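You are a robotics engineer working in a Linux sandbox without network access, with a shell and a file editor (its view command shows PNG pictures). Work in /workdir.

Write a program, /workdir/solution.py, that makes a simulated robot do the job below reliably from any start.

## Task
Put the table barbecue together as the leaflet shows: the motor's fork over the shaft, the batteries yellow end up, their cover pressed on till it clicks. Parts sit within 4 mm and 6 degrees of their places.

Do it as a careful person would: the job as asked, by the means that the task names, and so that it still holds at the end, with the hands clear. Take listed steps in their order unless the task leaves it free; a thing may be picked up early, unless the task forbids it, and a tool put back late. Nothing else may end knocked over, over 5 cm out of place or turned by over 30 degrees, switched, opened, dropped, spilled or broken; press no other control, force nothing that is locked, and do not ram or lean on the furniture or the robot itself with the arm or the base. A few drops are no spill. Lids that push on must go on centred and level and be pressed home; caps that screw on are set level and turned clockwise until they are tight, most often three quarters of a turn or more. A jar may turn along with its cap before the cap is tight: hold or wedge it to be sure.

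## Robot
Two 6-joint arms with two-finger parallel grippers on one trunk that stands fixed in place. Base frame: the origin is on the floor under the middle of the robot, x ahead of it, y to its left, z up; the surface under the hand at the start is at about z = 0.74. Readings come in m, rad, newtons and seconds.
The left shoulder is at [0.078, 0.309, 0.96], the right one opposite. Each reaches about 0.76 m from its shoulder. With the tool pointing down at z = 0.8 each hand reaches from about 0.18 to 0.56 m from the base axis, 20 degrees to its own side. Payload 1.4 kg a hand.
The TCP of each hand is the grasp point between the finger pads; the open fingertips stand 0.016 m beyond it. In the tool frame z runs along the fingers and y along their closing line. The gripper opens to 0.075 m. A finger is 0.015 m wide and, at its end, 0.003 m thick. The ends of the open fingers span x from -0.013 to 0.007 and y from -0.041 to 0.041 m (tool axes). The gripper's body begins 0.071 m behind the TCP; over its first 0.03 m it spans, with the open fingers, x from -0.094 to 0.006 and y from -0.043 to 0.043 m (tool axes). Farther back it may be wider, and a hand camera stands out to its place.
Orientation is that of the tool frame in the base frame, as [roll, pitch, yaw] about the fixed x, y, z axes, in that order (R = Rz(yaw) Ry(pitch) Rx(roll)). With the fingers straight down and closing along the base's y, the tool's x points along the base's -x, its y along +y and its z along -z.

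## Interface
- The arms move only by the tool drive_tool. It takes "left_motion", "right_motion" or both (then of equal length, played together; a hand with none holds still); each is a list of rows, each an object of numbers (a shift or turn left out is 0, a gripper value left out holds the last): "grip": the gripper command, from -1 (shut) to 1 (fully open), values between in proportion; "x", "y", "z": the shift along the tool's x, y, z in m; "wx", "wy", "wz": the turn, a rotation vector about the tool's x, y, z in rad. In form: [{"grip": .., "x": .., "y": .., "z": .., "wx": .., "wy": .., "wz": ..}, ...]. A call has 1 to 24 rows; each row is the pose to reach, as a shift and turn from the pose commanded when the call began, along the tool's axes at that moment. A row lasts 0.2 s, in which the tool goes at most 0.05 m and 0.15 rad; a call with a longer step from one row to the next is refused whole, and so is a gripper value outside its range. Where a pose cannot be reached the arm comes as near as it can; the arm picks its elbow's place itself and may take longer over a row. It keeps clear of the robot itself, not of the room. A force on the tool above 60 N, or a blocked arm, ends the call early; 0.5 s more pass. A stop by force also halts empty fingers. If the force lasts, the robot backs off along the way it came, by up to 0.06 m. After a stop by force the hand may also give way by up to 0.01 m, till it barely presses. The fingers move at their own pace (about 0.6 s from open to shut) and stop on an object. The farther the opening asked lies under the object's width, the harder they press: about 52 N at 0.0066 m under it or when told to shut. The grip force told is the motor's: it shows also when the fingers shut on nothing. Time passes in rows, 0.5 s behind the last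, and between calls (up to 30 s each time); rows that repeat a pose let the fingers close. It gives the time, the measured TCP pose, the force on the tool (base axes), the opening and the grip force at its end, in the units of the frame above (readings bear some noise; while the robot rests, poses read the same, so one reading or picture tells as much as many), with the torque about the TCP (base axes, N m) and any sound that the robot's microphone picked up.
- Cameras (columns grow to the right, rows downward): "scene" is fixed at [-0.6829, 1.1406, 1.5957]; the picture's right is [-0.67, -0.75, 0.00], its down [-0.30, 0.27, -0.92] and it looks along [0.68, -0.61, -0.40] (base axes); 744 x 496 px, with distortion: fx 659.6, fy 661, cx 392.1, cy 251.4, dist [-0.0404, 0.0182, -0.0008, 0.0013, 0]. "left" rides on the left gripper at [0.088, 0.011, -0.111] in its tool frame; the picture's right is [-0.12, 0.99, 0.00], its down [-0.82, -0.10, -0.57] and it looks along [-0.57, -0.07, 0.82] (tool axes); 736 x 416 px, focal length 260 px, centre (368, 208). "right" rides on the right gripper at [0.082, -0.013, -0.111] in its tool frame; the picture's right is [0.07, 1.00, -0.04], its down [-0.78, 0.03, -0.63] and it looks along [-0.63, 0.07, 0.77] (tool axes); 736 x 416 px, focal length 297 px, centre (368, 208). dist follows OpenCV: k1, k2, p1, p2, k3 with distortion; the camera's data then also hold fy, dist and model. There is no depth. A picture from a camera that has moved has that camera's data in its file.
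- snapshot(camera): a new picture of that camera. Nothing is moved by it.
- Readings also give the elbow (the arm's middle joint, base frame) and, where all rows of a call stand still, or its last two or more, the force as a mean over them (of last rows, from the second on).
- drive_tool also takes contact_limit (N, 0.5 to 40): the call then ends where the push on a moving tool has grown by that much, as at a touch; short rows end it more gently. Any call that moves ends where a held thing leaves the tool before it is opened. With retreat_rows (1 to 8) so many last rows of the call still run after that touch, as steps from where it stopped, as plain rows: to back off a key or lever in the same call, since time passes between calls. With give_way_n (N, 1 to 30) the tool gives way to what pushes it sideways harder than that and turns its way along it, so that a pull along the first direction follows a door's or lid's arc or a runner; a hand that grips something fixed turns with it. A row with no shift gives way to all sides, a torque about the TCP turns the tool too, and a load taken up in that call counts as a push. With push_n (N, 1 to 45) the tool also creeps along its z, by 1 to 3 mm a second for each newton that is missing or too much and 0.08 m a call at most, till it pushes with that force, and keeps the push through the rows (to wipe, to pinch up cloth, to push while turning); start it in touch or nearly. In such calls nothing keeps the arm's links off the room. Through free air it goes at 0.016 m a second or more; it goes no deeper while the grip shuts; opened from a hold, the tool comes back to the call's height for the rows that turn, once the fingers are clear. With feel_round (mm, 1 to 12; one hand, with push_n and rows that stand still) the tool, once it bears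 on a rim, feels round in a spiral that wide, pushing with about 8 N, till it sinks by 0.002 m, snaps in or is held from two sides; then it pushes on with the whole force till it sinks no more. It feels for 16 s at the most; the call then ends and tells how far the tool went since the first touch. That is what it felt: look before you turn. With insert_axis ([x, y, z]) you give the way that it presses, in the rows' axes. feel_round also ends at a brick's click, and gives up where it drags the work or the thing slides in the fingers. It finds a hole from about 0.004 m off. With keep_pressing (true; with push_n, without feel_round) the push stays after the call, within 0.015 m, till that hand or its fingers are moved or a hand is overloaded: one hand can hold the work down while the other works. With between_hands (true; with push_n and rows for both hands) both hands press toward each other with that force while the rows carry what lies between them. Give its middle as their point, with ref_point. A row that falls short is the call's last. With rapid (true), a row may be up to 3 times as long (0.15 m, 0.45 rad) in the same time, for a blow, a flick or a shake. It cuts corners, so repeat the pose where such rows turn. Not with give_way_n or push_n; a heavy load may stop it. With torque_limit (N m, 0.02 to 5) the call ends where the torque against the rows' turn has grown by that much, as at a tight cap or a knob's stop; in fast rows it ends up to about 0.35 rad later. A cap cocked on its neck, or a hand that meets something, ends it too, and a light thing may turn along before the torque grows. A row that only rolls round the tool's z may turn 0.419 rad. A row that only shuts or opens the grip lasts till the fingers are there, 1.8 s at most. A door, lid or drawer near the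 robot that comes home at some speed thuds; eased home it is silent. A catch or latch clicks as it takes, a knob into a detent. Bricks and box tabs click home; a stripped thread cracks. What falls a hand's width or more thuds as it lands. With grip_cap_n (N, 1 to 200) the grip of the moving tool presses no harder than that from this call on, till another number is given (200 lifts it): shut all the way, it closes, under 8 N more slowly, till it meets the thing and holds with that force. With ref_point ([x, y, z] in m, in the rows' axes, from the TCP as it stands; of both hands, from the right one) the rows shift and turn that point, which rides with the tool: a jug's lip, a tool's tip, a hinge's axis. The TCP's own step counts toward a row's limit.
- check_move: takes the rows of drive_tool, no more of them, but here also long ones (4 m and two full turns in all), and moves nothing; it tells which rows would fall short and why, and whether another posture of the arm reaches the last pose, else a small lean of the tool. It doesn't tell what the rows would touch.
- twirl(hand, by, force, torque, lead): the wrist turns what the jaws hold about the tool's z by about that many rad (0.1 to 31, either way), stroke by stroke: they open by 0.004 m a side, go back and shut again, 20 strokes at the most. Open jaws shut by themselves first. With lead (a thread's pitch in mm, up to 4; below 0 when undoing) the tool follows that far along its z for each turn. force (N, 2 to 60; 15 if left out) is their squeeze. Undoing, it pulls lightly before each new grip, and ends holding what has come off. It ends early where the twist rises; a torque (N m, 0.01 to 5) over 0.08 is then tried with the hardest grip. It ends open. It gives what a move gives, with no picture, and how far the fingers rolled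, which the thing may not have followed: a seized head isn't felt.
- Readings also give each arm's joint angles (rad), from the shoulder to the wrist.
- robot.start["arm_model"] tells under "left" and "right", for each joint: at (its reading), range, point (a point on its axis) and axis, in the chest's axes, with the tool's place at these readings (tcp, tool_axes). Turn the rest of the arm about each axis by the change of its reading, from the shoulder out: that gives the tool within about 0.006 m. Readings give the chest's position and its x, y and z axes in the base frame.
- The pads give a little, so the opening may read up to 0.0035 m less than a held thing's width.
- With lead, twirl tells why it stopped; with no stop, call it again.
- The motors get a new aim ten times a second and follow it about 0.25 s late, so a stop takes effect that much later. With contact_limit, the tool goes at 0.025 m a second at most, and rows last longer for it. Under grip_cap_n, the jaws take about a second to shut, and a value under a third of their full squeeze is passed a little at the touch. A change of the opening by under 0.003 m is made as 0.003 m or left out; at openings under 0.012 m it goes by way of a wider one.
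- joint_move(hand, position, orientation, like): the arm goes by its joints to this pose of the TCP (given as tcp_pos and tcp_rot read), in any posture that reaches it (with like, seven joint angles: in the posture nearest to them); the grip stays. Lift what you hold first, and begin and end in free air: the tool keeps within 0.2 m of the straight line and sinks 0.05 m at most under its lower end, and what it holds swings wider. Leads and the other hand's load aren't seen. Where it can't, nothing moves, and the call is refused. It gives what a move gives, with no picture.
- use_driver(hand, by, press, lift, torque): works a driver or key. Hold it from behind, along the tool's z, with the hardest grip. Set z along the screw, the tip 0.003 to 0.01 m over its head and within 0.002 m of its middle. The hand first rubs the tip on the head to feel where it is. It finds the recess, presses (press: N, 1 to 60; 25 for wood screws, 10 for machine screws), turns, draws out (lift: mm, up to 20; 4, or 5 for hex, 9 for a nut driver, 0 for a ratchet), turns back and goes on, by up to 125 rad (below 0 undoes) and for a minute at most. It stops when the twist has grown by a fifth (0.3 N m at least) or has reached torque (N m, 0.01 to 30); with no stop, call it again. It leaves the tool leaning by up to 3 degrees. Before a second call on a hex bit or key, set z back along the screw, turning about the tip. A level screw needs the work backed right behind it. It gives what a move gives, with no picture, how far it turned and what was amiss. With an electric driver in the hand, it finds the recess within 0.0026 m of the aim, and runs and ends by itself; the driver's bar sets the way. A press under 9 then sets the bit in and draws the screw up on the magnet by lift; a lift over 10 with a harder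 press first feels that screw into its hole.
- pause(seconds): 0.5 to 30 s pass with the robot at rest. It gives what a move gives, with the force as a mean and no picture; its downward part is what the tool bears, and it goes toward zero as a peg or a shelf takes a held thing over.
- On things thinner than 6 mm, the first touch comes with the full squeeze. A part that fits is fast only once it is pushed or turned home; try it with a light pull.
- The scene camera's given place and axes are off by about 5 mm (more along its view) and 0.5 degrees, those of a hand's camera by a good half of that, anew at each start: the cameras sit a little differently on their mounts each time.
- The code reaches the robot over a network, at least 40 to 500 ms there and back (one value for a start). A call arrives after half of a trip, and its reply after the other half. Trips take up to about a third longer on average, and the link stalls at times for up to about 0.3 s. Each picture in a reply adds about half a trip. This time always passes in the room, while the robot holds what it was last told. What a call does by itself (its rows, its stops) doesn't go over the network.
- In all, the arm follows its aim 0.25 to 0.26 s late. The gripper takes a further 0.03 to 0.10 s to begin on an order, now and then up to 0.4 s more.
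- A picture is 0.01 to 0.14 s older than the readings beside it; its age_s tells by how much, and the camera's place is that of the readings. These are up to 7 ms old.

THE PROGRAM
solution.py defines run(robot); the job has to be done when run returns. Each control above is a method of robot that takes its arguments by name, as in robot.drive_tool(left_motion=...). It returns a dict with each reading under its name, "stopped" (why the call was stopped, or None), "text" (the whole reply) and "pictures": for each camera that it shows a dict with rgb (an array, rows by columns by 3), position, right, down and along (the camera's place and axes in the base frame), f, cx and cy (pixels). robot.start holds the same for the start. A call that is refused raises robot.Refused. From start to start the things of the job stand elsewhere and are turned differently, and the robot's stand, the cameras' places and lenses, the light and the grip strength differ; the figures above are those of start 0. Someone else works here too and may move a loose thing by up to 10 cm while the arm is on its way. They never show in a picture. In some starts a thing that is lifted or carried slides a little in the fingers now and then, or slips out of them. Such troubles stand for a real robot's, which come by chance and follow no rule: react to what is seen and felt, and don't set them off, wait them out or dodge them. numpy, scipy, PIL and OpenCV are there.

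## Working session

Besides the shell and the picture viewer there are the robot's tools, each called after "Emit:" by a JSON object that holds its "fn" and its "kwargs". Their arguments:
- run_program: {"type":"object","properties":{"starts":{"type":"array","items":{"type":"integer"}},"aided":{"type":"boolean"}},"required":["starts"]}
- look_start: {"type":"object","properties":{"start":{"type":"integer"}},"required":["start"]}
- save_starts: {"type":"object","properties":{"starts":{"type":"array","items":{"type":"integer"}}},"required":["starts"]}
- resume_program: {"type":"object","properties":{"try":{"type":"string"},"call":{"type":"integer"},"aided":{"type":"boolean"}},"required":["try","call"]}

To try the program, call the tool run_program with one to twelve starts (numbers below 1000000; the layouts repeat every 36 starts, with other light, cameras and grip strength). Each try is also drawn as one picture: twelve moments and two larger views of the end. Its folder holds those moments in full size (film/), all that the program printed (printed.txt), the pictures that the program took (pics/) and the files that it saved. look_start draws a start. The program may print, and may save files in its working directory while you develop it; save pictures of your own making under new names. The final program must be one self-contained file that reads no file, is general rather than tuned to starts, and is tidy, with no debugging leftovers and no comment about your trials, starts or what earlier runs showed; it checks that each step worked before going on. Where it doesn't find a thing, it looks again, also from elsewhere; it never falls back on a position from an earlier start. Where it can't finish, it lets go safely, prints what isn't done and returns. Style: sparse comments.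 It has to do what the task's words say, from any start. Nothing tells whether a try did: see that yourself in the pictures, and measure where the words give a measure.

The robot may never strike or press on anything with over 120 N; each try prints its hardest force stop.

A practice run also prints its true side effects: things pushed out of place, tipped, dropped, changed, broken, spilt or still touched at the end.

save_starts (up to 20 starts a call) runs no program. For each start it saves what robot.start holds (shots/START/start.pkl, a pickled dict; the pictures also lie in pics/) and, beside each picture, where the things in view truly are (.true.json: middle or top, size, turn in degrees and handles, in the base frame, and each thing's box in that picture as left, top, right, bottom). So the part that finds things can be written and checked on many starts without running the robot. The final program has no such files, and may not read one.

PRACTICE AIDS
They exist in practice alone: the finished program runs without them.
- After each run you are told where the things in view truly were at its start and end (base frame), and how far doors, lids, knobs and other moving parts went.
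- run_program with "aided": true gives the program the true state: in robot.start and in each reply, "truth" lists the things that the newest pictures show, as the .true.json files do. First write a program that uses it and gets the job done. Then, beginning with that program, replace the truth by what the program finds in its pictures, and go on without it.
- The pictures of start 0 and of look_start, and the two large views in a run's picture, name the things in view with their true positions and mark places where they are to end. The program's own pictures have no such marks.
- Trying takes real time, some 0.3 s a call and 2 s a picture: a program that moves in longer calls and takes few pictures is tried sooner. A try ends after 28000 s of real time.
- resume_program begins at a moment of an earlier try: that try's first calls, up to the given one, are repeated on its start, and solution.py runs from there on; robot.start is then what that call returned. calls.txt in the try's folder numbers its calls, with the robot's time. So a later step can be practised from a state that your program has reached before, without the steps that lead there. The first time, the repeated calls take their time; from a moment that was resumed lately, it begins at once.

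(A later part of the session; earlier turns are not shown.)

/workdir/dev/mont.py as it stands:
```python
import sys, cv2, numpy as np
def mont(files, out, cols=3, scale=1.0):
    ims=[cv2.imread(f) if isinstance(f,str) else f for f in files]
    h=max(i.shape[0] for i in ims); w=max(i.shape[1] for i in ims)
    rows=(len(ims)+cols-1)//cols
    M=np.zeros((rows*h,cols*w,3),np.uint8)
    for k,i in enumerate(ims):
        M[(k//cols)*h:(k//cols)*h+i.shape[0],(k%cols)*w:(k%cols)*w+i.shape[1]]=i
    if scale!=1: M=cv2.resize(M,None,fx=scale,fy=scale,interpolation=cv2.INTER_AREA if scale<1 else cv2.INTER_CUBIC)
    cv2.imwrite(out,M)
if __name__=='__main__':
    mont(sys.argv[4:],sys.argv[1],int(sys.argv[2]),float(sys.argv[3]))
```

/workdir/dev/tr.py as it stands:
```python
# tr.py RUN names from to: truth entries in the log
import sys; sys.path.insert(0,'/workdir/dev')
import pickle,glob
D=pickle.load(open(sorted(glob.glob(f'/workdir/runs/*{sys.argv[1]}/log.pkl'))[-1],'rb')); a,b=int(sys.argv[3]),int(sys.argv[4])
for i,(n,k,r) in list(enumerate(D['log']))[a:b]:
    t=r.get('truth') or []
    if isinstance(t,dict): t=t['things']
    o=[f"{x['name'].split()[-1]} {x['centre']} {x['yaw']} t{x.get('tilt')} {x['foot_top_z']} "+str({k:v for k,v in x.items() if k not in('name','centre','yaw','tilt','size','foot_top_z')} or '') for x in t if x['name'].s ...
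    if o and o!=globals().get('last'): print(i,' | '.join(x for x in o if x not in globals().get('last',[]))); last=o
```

```bash
cd /workdir && grep "!!" runs/022_start{1,18,27}/out.txt | cut -c1-200; python dev/tr.py 022_start1 grate 108 135 | cut -c1-100; python dev/tr.py 022_start18 rest 236 290 | cut -c1-140;  RAW=1 python dev/sf.py 022_start6 2 0 f372 f383 f396 f430; cp view/a.png view/b.png
```

```text
runs/022_start1/out.txt:   !! 111 drive_tool {'stopped in row 5 (right hand)': 'the held thing left the tool; the commanded pose is now the measured one'}
runs/022_start27/out.txt:   !! 461 drive_tool {'stops so far': 1, 'stopped in row 24 (left hand)': 'the arm was blocked (hand on something outside); the commanded pose is now the measured one'}
runs/022_start27/out.txt:   !! 462 drive_tool {'stops so far': 1}
runs/022_start27/out.txt:   !! 463 joint_move {'stops so far': 1}
runs/022_start27/out.txt:   !! 465 drive_tool {'stops so far': 1}
runs/022_start27/out.txt:   !! 466 drive_tool {'stops so far': 1}
runs/022_start27/out.txt:   !! 467 drive_tool {'stops so far': 1}
runs/022_start27/out.txt:   !! 468 drive_tool {'stops so far': 1}
runs/022_start27/out.txt:   !! 469 drive_tool {'stops so far': 1}
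runs/022_start27/out.txt:   !! 470 drive_tool {'stops so far': 1}
runs/022_start27/out.txt:   !! 471 drive_tool {'stops so far': 1}
runs/022_start27/out.txt:   !! 472 drive_tool {'stops so far': 1}
runs/022_start27/out.txt:   !! 474 drive_tool {'stops so far': 1}
runs/022_start27/out.txt:   !! 476 drive_tool {'stops so far': 1}
runs/022_start27/out.txt:   !! 477 drive_tool {'stops so far': 1}
runs/022_start27/out.txt:   !! 479 drive_tool {'stops so far': 1}
runs/022_start27/out.txt:   !! 480 drive_tool {'stops so far': 1}
runs/022_start27/out.txt:   !! 482 drive_tool {'stops so far': 1}
runs/022_start27/out.txt:   !! 483 drive_tool {'stops so far': 1}
runs/022_start27/out.txt:   !! 484 drive_tool {'stops so far': 2, 'stopped in row 5 (left hand)': 'the arm was blocked (hand on something outside); the commanded pose is now the measured one'}
runs/022_start27/out.txt:   !! 485 drive_tool {'stops so far': 2}
runs/022_start27/out.txt:   !! 486 joint_move {'stops so far': 2}
runs/022_start27/out.txt:   !! 488 drive_tool {'stops so far': 2}
runs/022_start27/out.txt:   !! 489 drive_tool {'stops so far': 2}
runs/022_start27/out.txt:   !! 490 drive_tool {'stops so far': 2}
runs/022_start27/out.txt:   !! 491 drive_tool {'stops so far': 2}
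runs/022_start27/out.txt:   !! 492 drive_tool {'stops so far': 2}
runs/022_start27/out.txt:   !! 493 drive_tool {'stops so far': 2}
runs/022_start27/out.txt:   !! 495 drive_tool {'stops so far': 2}
runs/022_start27/out.txt:   !! 497 drive_tool {'stops so far': 2}
runs/022_start27/out.txt:   !! 498 drive_tool {'stops so far': 2}
runs/022_start27/out.txt:   !! 500 drive_tool {'stops so far': 2}
runs/022_start27/out.txt:   !! 501 drive_tool {'stops so far': 2}
runs/022_start27/out.txt:   !! 502 drive_tool {'stops so far': 2}
runs/022_start27/out.txt:   !! 503 drive_tool {'stops so far': 2}
runs/022_start27/out.txt:   !! 504 drive_tool {'stops so far': 2}
runs/022_start27/out.txt:   !! 505 drive_tool {'stops so far': 2}
runs/022_start27/out.txt:   !! 507 drive_tool {'stops so far': 2}
runs/022_start27/out.txt:   !! 509 drive_tool {'stops so far': 2}
runs/022_start27/out.txt:   !! 510 drive_tool {'stops so far': 2}
runs/022_start27/out.txt:   !! 512 drive_tool {'stops so far': 2}
runs/022_start27/out.txt:   !! 513 drive_tool {'stops so far': 2}
runs/022_start27/out.txt:   !! 514 drive_tool {'the left forearm leant on something, up to 7 N': '', 'stops so far': 2}
runs/022_start27/out.txt:   !! 515 drive_tool {'stops so far': 2}
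runs/022_start27/out.txt:   !! 516 drive_tool {'stops so far': 2}
runs/022_start27/out.txt:   !! 517 drive_tool {'stops so far': 2}
runs/022_start27/out.txt:   !! 519 drive_tool {'stops so far': 2}
runs/022_start27/out.txt:   !! 521 drive_tool {'stops so far': 2}
runs/022_start27/out.txt:   !! 522 drive_tool {'stops so far': 2}
runs/022_start27/out.txt:   !! 524 drive_tool {'stops so far': 2}
runs/022_start27/out.txt:   !! 525 drive_tool {'stops so far': 2}
runs/022_start27/out.txt:   !! 527 drive_tool {'stops so far': 2}
runs/022_start27/out.txt:   !! 528 drive_tool {'stops so far': 2}
runs/022_start27/out.txt:   !! 529 drive_tool {'stops so far': 2}
runs/022_start27/out.txt:   !! 530 drive_tool {'stops so far': 2}
runs/022_start27/out.txt:   !! 532 drive_tool {'stops so far': 2}
runs/022_start27/out.txt:   !! 533 drive_tool {'stops so far': 2}
runs/022_start27/out.txt:   !! 534 drive_tool {'stops so far': 2}
runs/022_start27/out.txt:   !! 535 drive_tool {'stops so far': 2}
runs/022_start27/out.txt:   !! 536 drive_tool {'stops so far': 2}
runs/022_start27/out.txt:   !! 537 drive_tool {'stops so far': 2}
runs/022_start27/out.txt:   !! 538 drive_tool {'stops so far': 2}
runs/022_start27/out.txt:   !! 539 drive_tool {'stops so far': 2}
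runs/022_start27/out.txt:   !! 541 drive_tool {'stops so far': 2}
runs/022_start27/out.txt:   !! 543 drive_tool {'stops so far': 2}
runs/022_start27/out.txt:   !! 544 drive_tool {'stops so far': 2}
runs/022_start27/out.txt:   !! 546 drive_tool {'stops so far': 2}
runs/022_start27/out.txt:   !! 547 drive_tool {'stops so far': 2}
runs/022_start27/out.txt:   !! 549 drive_tool {'stops so far': 2}
runs/022_start27/out.txt:   !! 550 drive_tool {'stops so far': 2}
runs/022_start27/out.txt:   !! 551 drive_tool {'stops so far': 2}
runs/022_start27/out.txt:   !! 553 drive_tool {'stops so far': 2}
runs/022_start27/out.txt:   !! 555 drive_tool {'stops so far': 2}
runs/022_start27/out.txt:   !! 556 drive_tool {'stops so far': 2}
runs/022_start27/out.txt:   !! 557 drive_tool {'stops so far': 2}
runs/022_start27/out.txt:   !! 558 drive_tool {'stops so far': 2}
runs/022_start27/out.txt:   !! 559 drive_tool {'stops so far': 2}
runs/022_start27/out.txt:   !! 560 drive_tool {'stops so far': 2}
runs/022_start27/out.txt:   !! 561 drive_tool {'stops so far': 2}
runs/022_start27/out.txt:   !! 562 drive_tool {'stops so far': 2}
runs/022_start27/out.txt:   !! 563 drive_tool {'stops so far': 2}
runs/022_start27/out.txt:   !! 564 drive_tool {'stops so far': 2}
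runs/022_start27/out.txt:   !! 565 drive_tool {'stops so far': 2}
runs/022_start27/out.txt:   !! 566 drive_tool {'stops so far': 2}
runs/022_start27/out.txt:   !! 567 drive_tool {'stops so far': 2}
runs/022_start27/out.txt:   !! 568 drive_tool {'stops so far': 2}
runs/022_start27/out.txt:   !! 569 drive_tool {'stops so far': 2}
runs/022_start27/out.txt:   !! 570 drive_tool {'stops so far': 2}
runs/022_start27/out.txt:   !! 571 drive_tool {'stops so far': 2}
runs/022_start27/out.txt:   !! 572 drive_tool {'stops so far': 2}
runs/022_start27/out.txt:   !! 573 drive_tool {'stops so far': 2}
runs/022_start27/out.txt:   !! 574 drive_tool {'stops so far': 2}
runs/022_start27/out.txt:   !! 576 drive_tool {'stops so far': 2}
runs/022_start27/out.txt:   !! 577 drive_tool {'stops so far': 2}
runs/022_start27/out.txt:   !! 578 drive_tool {'stops so far': 2}
runs/022_start27/out.txt:   !! 579 drive_tool {'stops so far': 2}
runs/022_start27/out.txt:   !! 580 drive_tool {'stops so far': 2}
runs/022_start27/out.txt:   !! 581 drive_tool {'stops so far': 2}
runs/022_start27/out.txt:   !! 582 drive_tool {'stops so far': 2}
runs/022_start27/out.txt:   !! 583 drive_tool {'stops so far': 2}
runs/022_start27/out.txt:   !! 584 drive_tool {'stops so far': 2}
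runs/022_start27/out.txt:   !! 585 drive_tool {'stops so far': 2}
runs/022_start27/out.txt:   !! 587 drive_tool {'stops so far': 2}
runs/022_start27/out.txt:   !! 588 drive_tool {'stops so far': 2}
runs/022_start27/out.txt:   !! 589 drive_tool {'stops so far': 2}
runs/022_start27/out.txt:   !! 590 drive_tool {'stops so far': 2}
runs/022_start27/out.txt:   !! 592 drive_tool {'stops so far': 2}
runs/022_start27/out.txt:   !! 593 drive_tool {'stops so far': 2}
runs/022_start27/out.txt:   !! 595 drive_tool {'stops so far': 2}
runs/022_start27/out.txt:   !! 596 drive_tool {'stops so far': 2}
runs/022_start27/out.txt:   !! 598 drive_tool {'stops so far': 2}
runs/022_start27/out.txt:   !! 599 drive_tool {'stops so far': 2}
runs/022_start27/out.txt:   !! 600 drive_tool {'stops so far': 2}
runs/022_start27/out.txt:   !! 601 drive_tool {'heard': 'snap', 'stops so far': 2}
runs/022_start27/out.txt:   !! 602 drive_tool {'stops so far': 2}
runs/022_start27/out.txt:   !! 603 drive_tool {'stops so far': 2}
runs/022_start27/out.txt:   !! 604 drive_tool {'stops so far': 2}
runs/022_start27/out.txt:   !! 605 joint_move {'stops so far': 2}
runs/022_start27/out.txt:   !! 606 drive_tool {'stops so far': 2}
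runs/022_start27/out.txt:   !! 608 drive_tool {'stops so far': 2}
runs/022_start27/out.txt:   !! 609 drive_tool {'stops so far': 2}
runs/022_start27/out.txt:   !! 610 drive_tool {'stops so far': 2}
runs/022_start27/out.txt:   !! 612 drive_tool {'stops so far': 2}
runs/022_start27/out.txt:   !! 614 drive_tool {'stops so far': 2}
runs/022_start27/out.txt:   !! 615 drive_tool {'stops so far': 2}
runs/022_start27/out.txt:   !! 617 drive_tool {'stops so far': 2}
runs/022_start27/out.txt:   !! 618 drive_tool {'stops so far': 2}
runs/022_start27/out.txt:   !! 620 drive_tool {'stops so far': 2}
runs/022_start27/out.txt:   !! 621 drive_tool {'stops so far': 2}
runs/022_start27/out.txt:   !! 623 drive_tool {'stops so far': 2}
runs/022_start27/out.txt:   !! 624 drive_tool {'stops so far': 2}
runs/022_start27/out.txt:   !! 626 drive_tool {'stops so far': 2}
runs/022_start27/out.txt:   !! 628 drive_tool {'stops so far': 2}
runs/022_start27/out.txt:   !! 629 drive_tool {'stops so far': 2}
runs/022_start27/out.txt:   !! 630 drive_tool {'stops so far': 2}
runs/022_start27/out.txt:   !! 631 drive_tool {'stops so far': 2}
runs/022_start27/out.txt:   !! 632 drive_tool {'stops so far': 2}
runs/022_start27/out.txt:   !! 633 drive_tool {'stops so far': 2}
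runs/022_start27/out.txt:   !! 634 drive_tool {'stops so far': 2}
runs/022_start27/out.txt:   !! 636 drive_tool {'stops so far': 2}
runs/022_start27/out.txt:   !! 637 drive_tool {'stops so far': 2}
runs/022_start27/out.txt:   !! 638 drive_tool {'stops so far': 2}
runs/022_start27/out.txt:   !! 639 drive_tool {'stops so far': 2}
runs/022_start27/out.txt:   !! 641 drive_tool {'stops so far': 2}
runs/022_start27/out.txt:   !! 643 drive_tool {'stops so far': 2}
runs/022_start27/out.txt:   !! 644 drive_tool {'stops so far': 2}
runs/022_start27/out.txt:   !! 646 drive_tool {'stops so far': 2}
runs/022_start27/out.txt:   !! 647 drive_tool {'stops so far': 2}
runs/022_start27/out.txt:   !! 649 drive_tool {'stops so far': 2}
runs/022_start27/out.txt:   !! 650 drive_tool {'stops so far': 2}
runs/022_start27/out.txt:   !! 652 drive_tool {'stops so far': 2}
runs/022_start27/out.txt:   !! 654 drive_tool {'stops so far': 2}
runs/022_start27/out.txt:   !! 655 drive_tool {'stops so far': 2}
runs/022_start27/out.txt:   !! 656 drive_tool {'stops so far': 2}
runs/022_start27/out.txt:   !! 657 drive_tool {'stops so far': 2}
runs/022_start27/out.txt:   !! 658 drive_tool {'stops so far': 2}
runs/022_start27/out.txt:   !! 659 drive_tool {'stops so far': 2}
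runs/022_start27/out.txt:   !! 660 drive_tool {'stops so far': 2}
runs/022_start27/out.txt:   !! 662 drive_tool {'stops so far': 2}
runs/022_start27/out.txt:   !! 663 drive_tool {'stops so far': 2}
runs/022_start27/out.txt:   !! 664 drive_tool {'stops so far': 2}
runs/022_start27/out.txt:   !! 665 drive_tool {'stops so far': 2}
runs/022_start27/out.txt:   !! 667 drive_tool {'stops so far': 2}
runs/022_start27/out.txt:   !! 669 drive_tool {'stops so far': 2}
runs/022_start27/out.txt:   !! 670 drive_tool {'stops so far': 2}
runs/022_start27/out.txt:   !! 672 drive_tool {'stops so far': 2}
runs/022_start27/out.txt:   !! 673 drive_tool {'stops so far': 2}
runs/022_start27/out.txt:   !! 675 drive_tool {'stops so far': 2}
runs/022_start27/out.txt:   !! 676 drive_tool {'stops so far': 2}
runs/022_start27/out.txt:   !! 678 drive_tool {'stops so far': 2}
runs/022_start27/out.txt:   !! 680 drive_tool {'stops so far': 2}
runs/022_start27/out.txt:   !! 681 drive_tool {'stops so far': 2}
runs/022_start27/out.txt:   !! 682 drive_tool {'stops so far': 2}
runs/022_start27/out.txt:   !! 683 drive_tool {'stops so far': 2}
runs/022_start27/out.txt:   !! 684 drive_tool {'stops so far': 2}
runs/022_start27/out.txt:   !! 685 drive_tool {'stops so far': 2}
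runs/022_start27/out.txt:   !! 686 drive_tool {'stops so far': 2}
runs/022_start27/out.txt:   !! 688 drive_tool {'stops so far': 2}
runs/022_start27/out.txt:   !! 689 drive_tool {'stops so far': 2}
runs/022_start27/out.txt:   !! 690 drive_tool {'stops so far': 2}
runs/022_start27/out.txt:   !! 691 drive_tool {'stops so far': 2}
runs/022_start27/out.txt:   !! 693 drive_tool {'stops so far': 2}
runs/022_start27/out.txt:   !! 695 drive_tool {'stops so far': 2}
runs/022_start27/out.txt:   !! 696 drive_tool {'stops so far': 2}
runs/022_start27/out.txt:   !! 698 drive_tool {'stops so far': 2}
runs/022_start27/out.txt:   !! 699 drive_tool {'stops so far': 2}
runs/022_start27/out.txt:   !! 701 drive_tool {'stops so far': 2}
runs/022_start27/out.txt:   !! 702 drive_tool {'stops so far': 2}
runs/022_start27/out.txt:   !! 704 drive_tool {'stops so far': 2}
runs/022_start27/out.txt:   !! 706 drive_tool {'stops so far': 2}
runs/022_start27/out.txt:   !! 707 drive_tool {'stops so far': 2}
runs/022_start27/out.txt:   !! 708 drive_tool {'stops so far': 2}
runs/022_start27/out.txt:   !! 709 drive_tool {'stops so far': 2}
runs/022_start27/out.txt:   !! 710 drive_tool {'stops so far': 2}
runs/022_start27/out.txt:   !! 711 drive_tool {'stops so far': 2}
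runs/022_start27/out.txt:   !! 712 drive_tool {'stops so far': 2}
runs/022_start27/out.txt:   !! 714 drive_tool {'stops so far': 2}
runs/022_start27/out.txt:   !! 715 drive_tool {'stops so far': 2}
runs/022_start27/out.txt:   !! 716 drive_tool {'stops so far': 2}
runs/022_start27/out.txt:   !! 717 drive_tool {'stops so far': 2}
runs/022_start27/out.txt:   !! 719 drive_tool {'stops so far': 2}
runs/022_start27/out.txt:   !! 721 drive_tool {'stops so far': 2}
runs/022_start27/out.txt:   !! 722 drive_tool {'stops so far': 2}
runs/022_start27/out.txt:   !! 724 drive_tool {'stops so far': 2}
runs/022_start27/out.txt:   !! 725 drive_tool {'stops so far': 2}
runs/022_start27/out.txt:   !! 727 drive_tool {'stops so far': 2}
runs/022_start27/out.txt:   !! 728 drive_tool {'stops so far': 2}
runs/022_start27/out.txt:   !! 730 drive_tool {'stops so far': 2}
runs/022_start27/out.txt:   !! 732 drive_tool {'stops so far': 2}
runs/022_start27/out.txt:   !! 733 drive_tool {'stops so far': 2}
runs/022_start27/out.txt:   !! 734 drive_tool {'stops so far': 2}
runs/022_start27/out.txt:   !! 735 drive_tool {'stops so far': 2}
runs/022_start27/out.txt:   !! 736 drive_tool {'stops so far': 2}
runs/022_start27/out.txt:   !! 737 drive_tool {'stops so far': 2}
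runs/022_start27/out.txt:   !! 738 drive_tool {'stops so far': 2}
runs/022_start27/out.txt:   !! 740 drive_tool {'stops so far': 2}
runs/022_start27/out.txt:   !! 741 drive_tool {'stops so far': 2}
runs/022_start27/out.txt:   !! 742 drive_tool {'stops so far': 2}
runs/022_start27/out.txt:   !! 743 drive_tool {'stops so far': 2}
runs/022_start27/out.txt:   !! 745 drive_tool {'stops so far': 2}
runs/022_start27/out.txt:   !! 747 drive_tool {'stops so far': 2}
runs/022_start27/out.txt:   !! 748 drive_tool {'stops so far': 2}
runs/022_start27/out.txt:   !! 750 drive_tool {'stops so far': 2}
runs/022_start27/out.txt:   !! 751 drive_tool {'stops so far': 2}
runs/022_start27/out.txt:   !! 753 drive_tool {'stops so far': 2}
runs/022_start27/out.txt:   !! 754 drive_tool {'stops so far': 2}
runs/022_start27/out.txt:   !! 756 drive_tool {'stops so far': 2}
runs/022_start27/out.txt:   !! 758 drive_tool {'stops so far': 2}
runs/022_start27/out.txt:   !! 759 drive_tool {'stops so far': 2}
runs/022_start27/out.txt:   !! 760 drive_tool {'stops so far': 2}
runs/022_start27/out.txt:   !! 761 drive_tool {'stops so far': 2}
runs/022_start27/out.txt:   !! 762 drive_tool {'stops so far': 2}
runs/022_start27/out.txt:   !! 763 drive_tool {'stops so far': 2}
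runs/022_start27/out.txt:   !! 764 drive_tool {'stops so far': 2}
runs/022_start27/out.txt:   !! 766 drive_tool {'stops so far': 2}
runs/022_start27/out.txt:   !! 767 drive_tool {'stops so far': 2}
runs/022_start27/out.txt:   !! 768 drive_tool {'stops so far': 2}
runs/022_start27/out.txt:   !! 769 drive_tool {'stops so far': 2}
runs/022_start27/out.txt:   !! 771 drive_tool {'stops so far': 2}
runs/022_start27/out.txt:   !! 772 drive_tool {'stops so far': 2}
runs/022_start27/out.txt:   !! 773 drive_tool {'stops so far': 2}
runs/022_start27/out.txt:   !! 775 drive_tool {'stops so far': 2}
runs/022_start27/out.txt:   !! 776 drive_tool {'stops so far': 2}
runs/022_start27/out.txt:   !! 778 drive_tool {'stops so far': 2}
runs/022_start27/out.txt:   !! 779 drive_tool {'stops so far': 2}
runs/022_start27/out.txt:   !! 780 drive_tool {'stops so far': 2}
runs/022_start27/out.txt:   !! 781 drive_tool {'stops so far': 2}
runs/022_start27/out.txt:   !! 782 drive_tool {'stops so far': 2}
runs/022_start27/out.txt:   !! 783 drive_tool {'stops so far': 2}
runs/022_start27/out.txt:   !! 785 drive_tool {'stops so far': 2}
runs/022_start27/out.txt:   !! 787 drive_tool {'stops so far': 2}
runs/022_start27/out.txt:   !! 788 drive_tool {'stops so far': 2}
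runs/022_start27/out.txt:   !! 790 drive_tool {'stops so far': 2}
runs/022_start27/out.txt:   !! 791 drive_tool {'stops so far': 2}
runs/022_start27/out.txt:   !! 793 drive_tool {'stops so far': 2}
runs/022_start27/out.txt:   !! 794 drive_tool {'stops so far': 2}
runs/022_start27/out.txt:   !! 795 drive_tool {'stops so far': 2}
runs/022_start27/out.txt:   !! 797 drive_tool {'stops so far': 2}
runs/022_start27/out.txt:   !! 799 drive_tool {'stops so far': 2}
runs/022_start27/out.txt:   !! 800 drive_tool {'stops so far': 2}
runs/022_start27/out.txt:   !! 801 drive_tool {'stops so far': 2}
runs/022_start27/out.txt:   !! 802 drive_tool {'stops so far': 2}
runs/022_start27/out.txt:   !! 803 drive_tool {'stops so far': 2}
runs/022_start27/out.txt:   !! 804 drive_tool {'stops so far': 2}
runs/022_start27/out.txt:   !! 805 drive_tool {'stops so far': 2}
runs/022_start27/out.txt:   !! 807 drive_tool {'stops so far': 2}
runs/022_start27/out.txt:   !! 808 drive_tool {'stops so far': 2}
runs/022_start27/out.txt:   !! 809 drive_tool {'stops so far': 2}
runs/022_start27/out.txt:   !! 810 drive_tool {'stops so far': 2}
runs/022_start27/out.txt:   !! 812 drive_tool {'stops so far': 2}
108 grate [0.405, 0.0, 0.822] -128.0 t0 [0.796, 0.849] 
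236 rest [0.461, -0.148, 0.774] 21.0 t3 [0.743, 0.805]  | rest [0.466, 0.043, 0.858] 14.0 t0 [0.826, 0.889] 
237 rest [0.465, 0.043, 0.853] 14.0 t0 [0.821, 0.885] 
238 rest [0.465, 0.043, 0.852] 14.0 t0 [0.82, 0.884] 
240 rest [0.465, 0.043, 0.851] 14.0 t0 [0.82, 0.882] 
275 rest [0.456, -0.15, 0.798] 21.0 t3 [0.764, 0.831] 
276 rest [0.459, -0.149, 0.802] 21.0 t3 [0.77, 0.834] 
277 rest [0.653, -0.19, 0.769] 59.0 t0 [0.738, 0.8] 
279 rest [0.653, -0.191, 0.769] 59.0 t1 [0.738, 0.8] 
280 rest [0.655, -0.191, 0.769] 59.0 t4 [0.738, 0.8] 
281 rest [0.654, -0.191, 0.769] 59.0 t2 [0.738, 0.8] 
282 rest [0.649, -0.189, 0.769] 60.0 t5 [0.738, 0.8] 
283 rest [0.629, -0.177, 0.74] 60.0 t90 [0.738, 0.741] 
```

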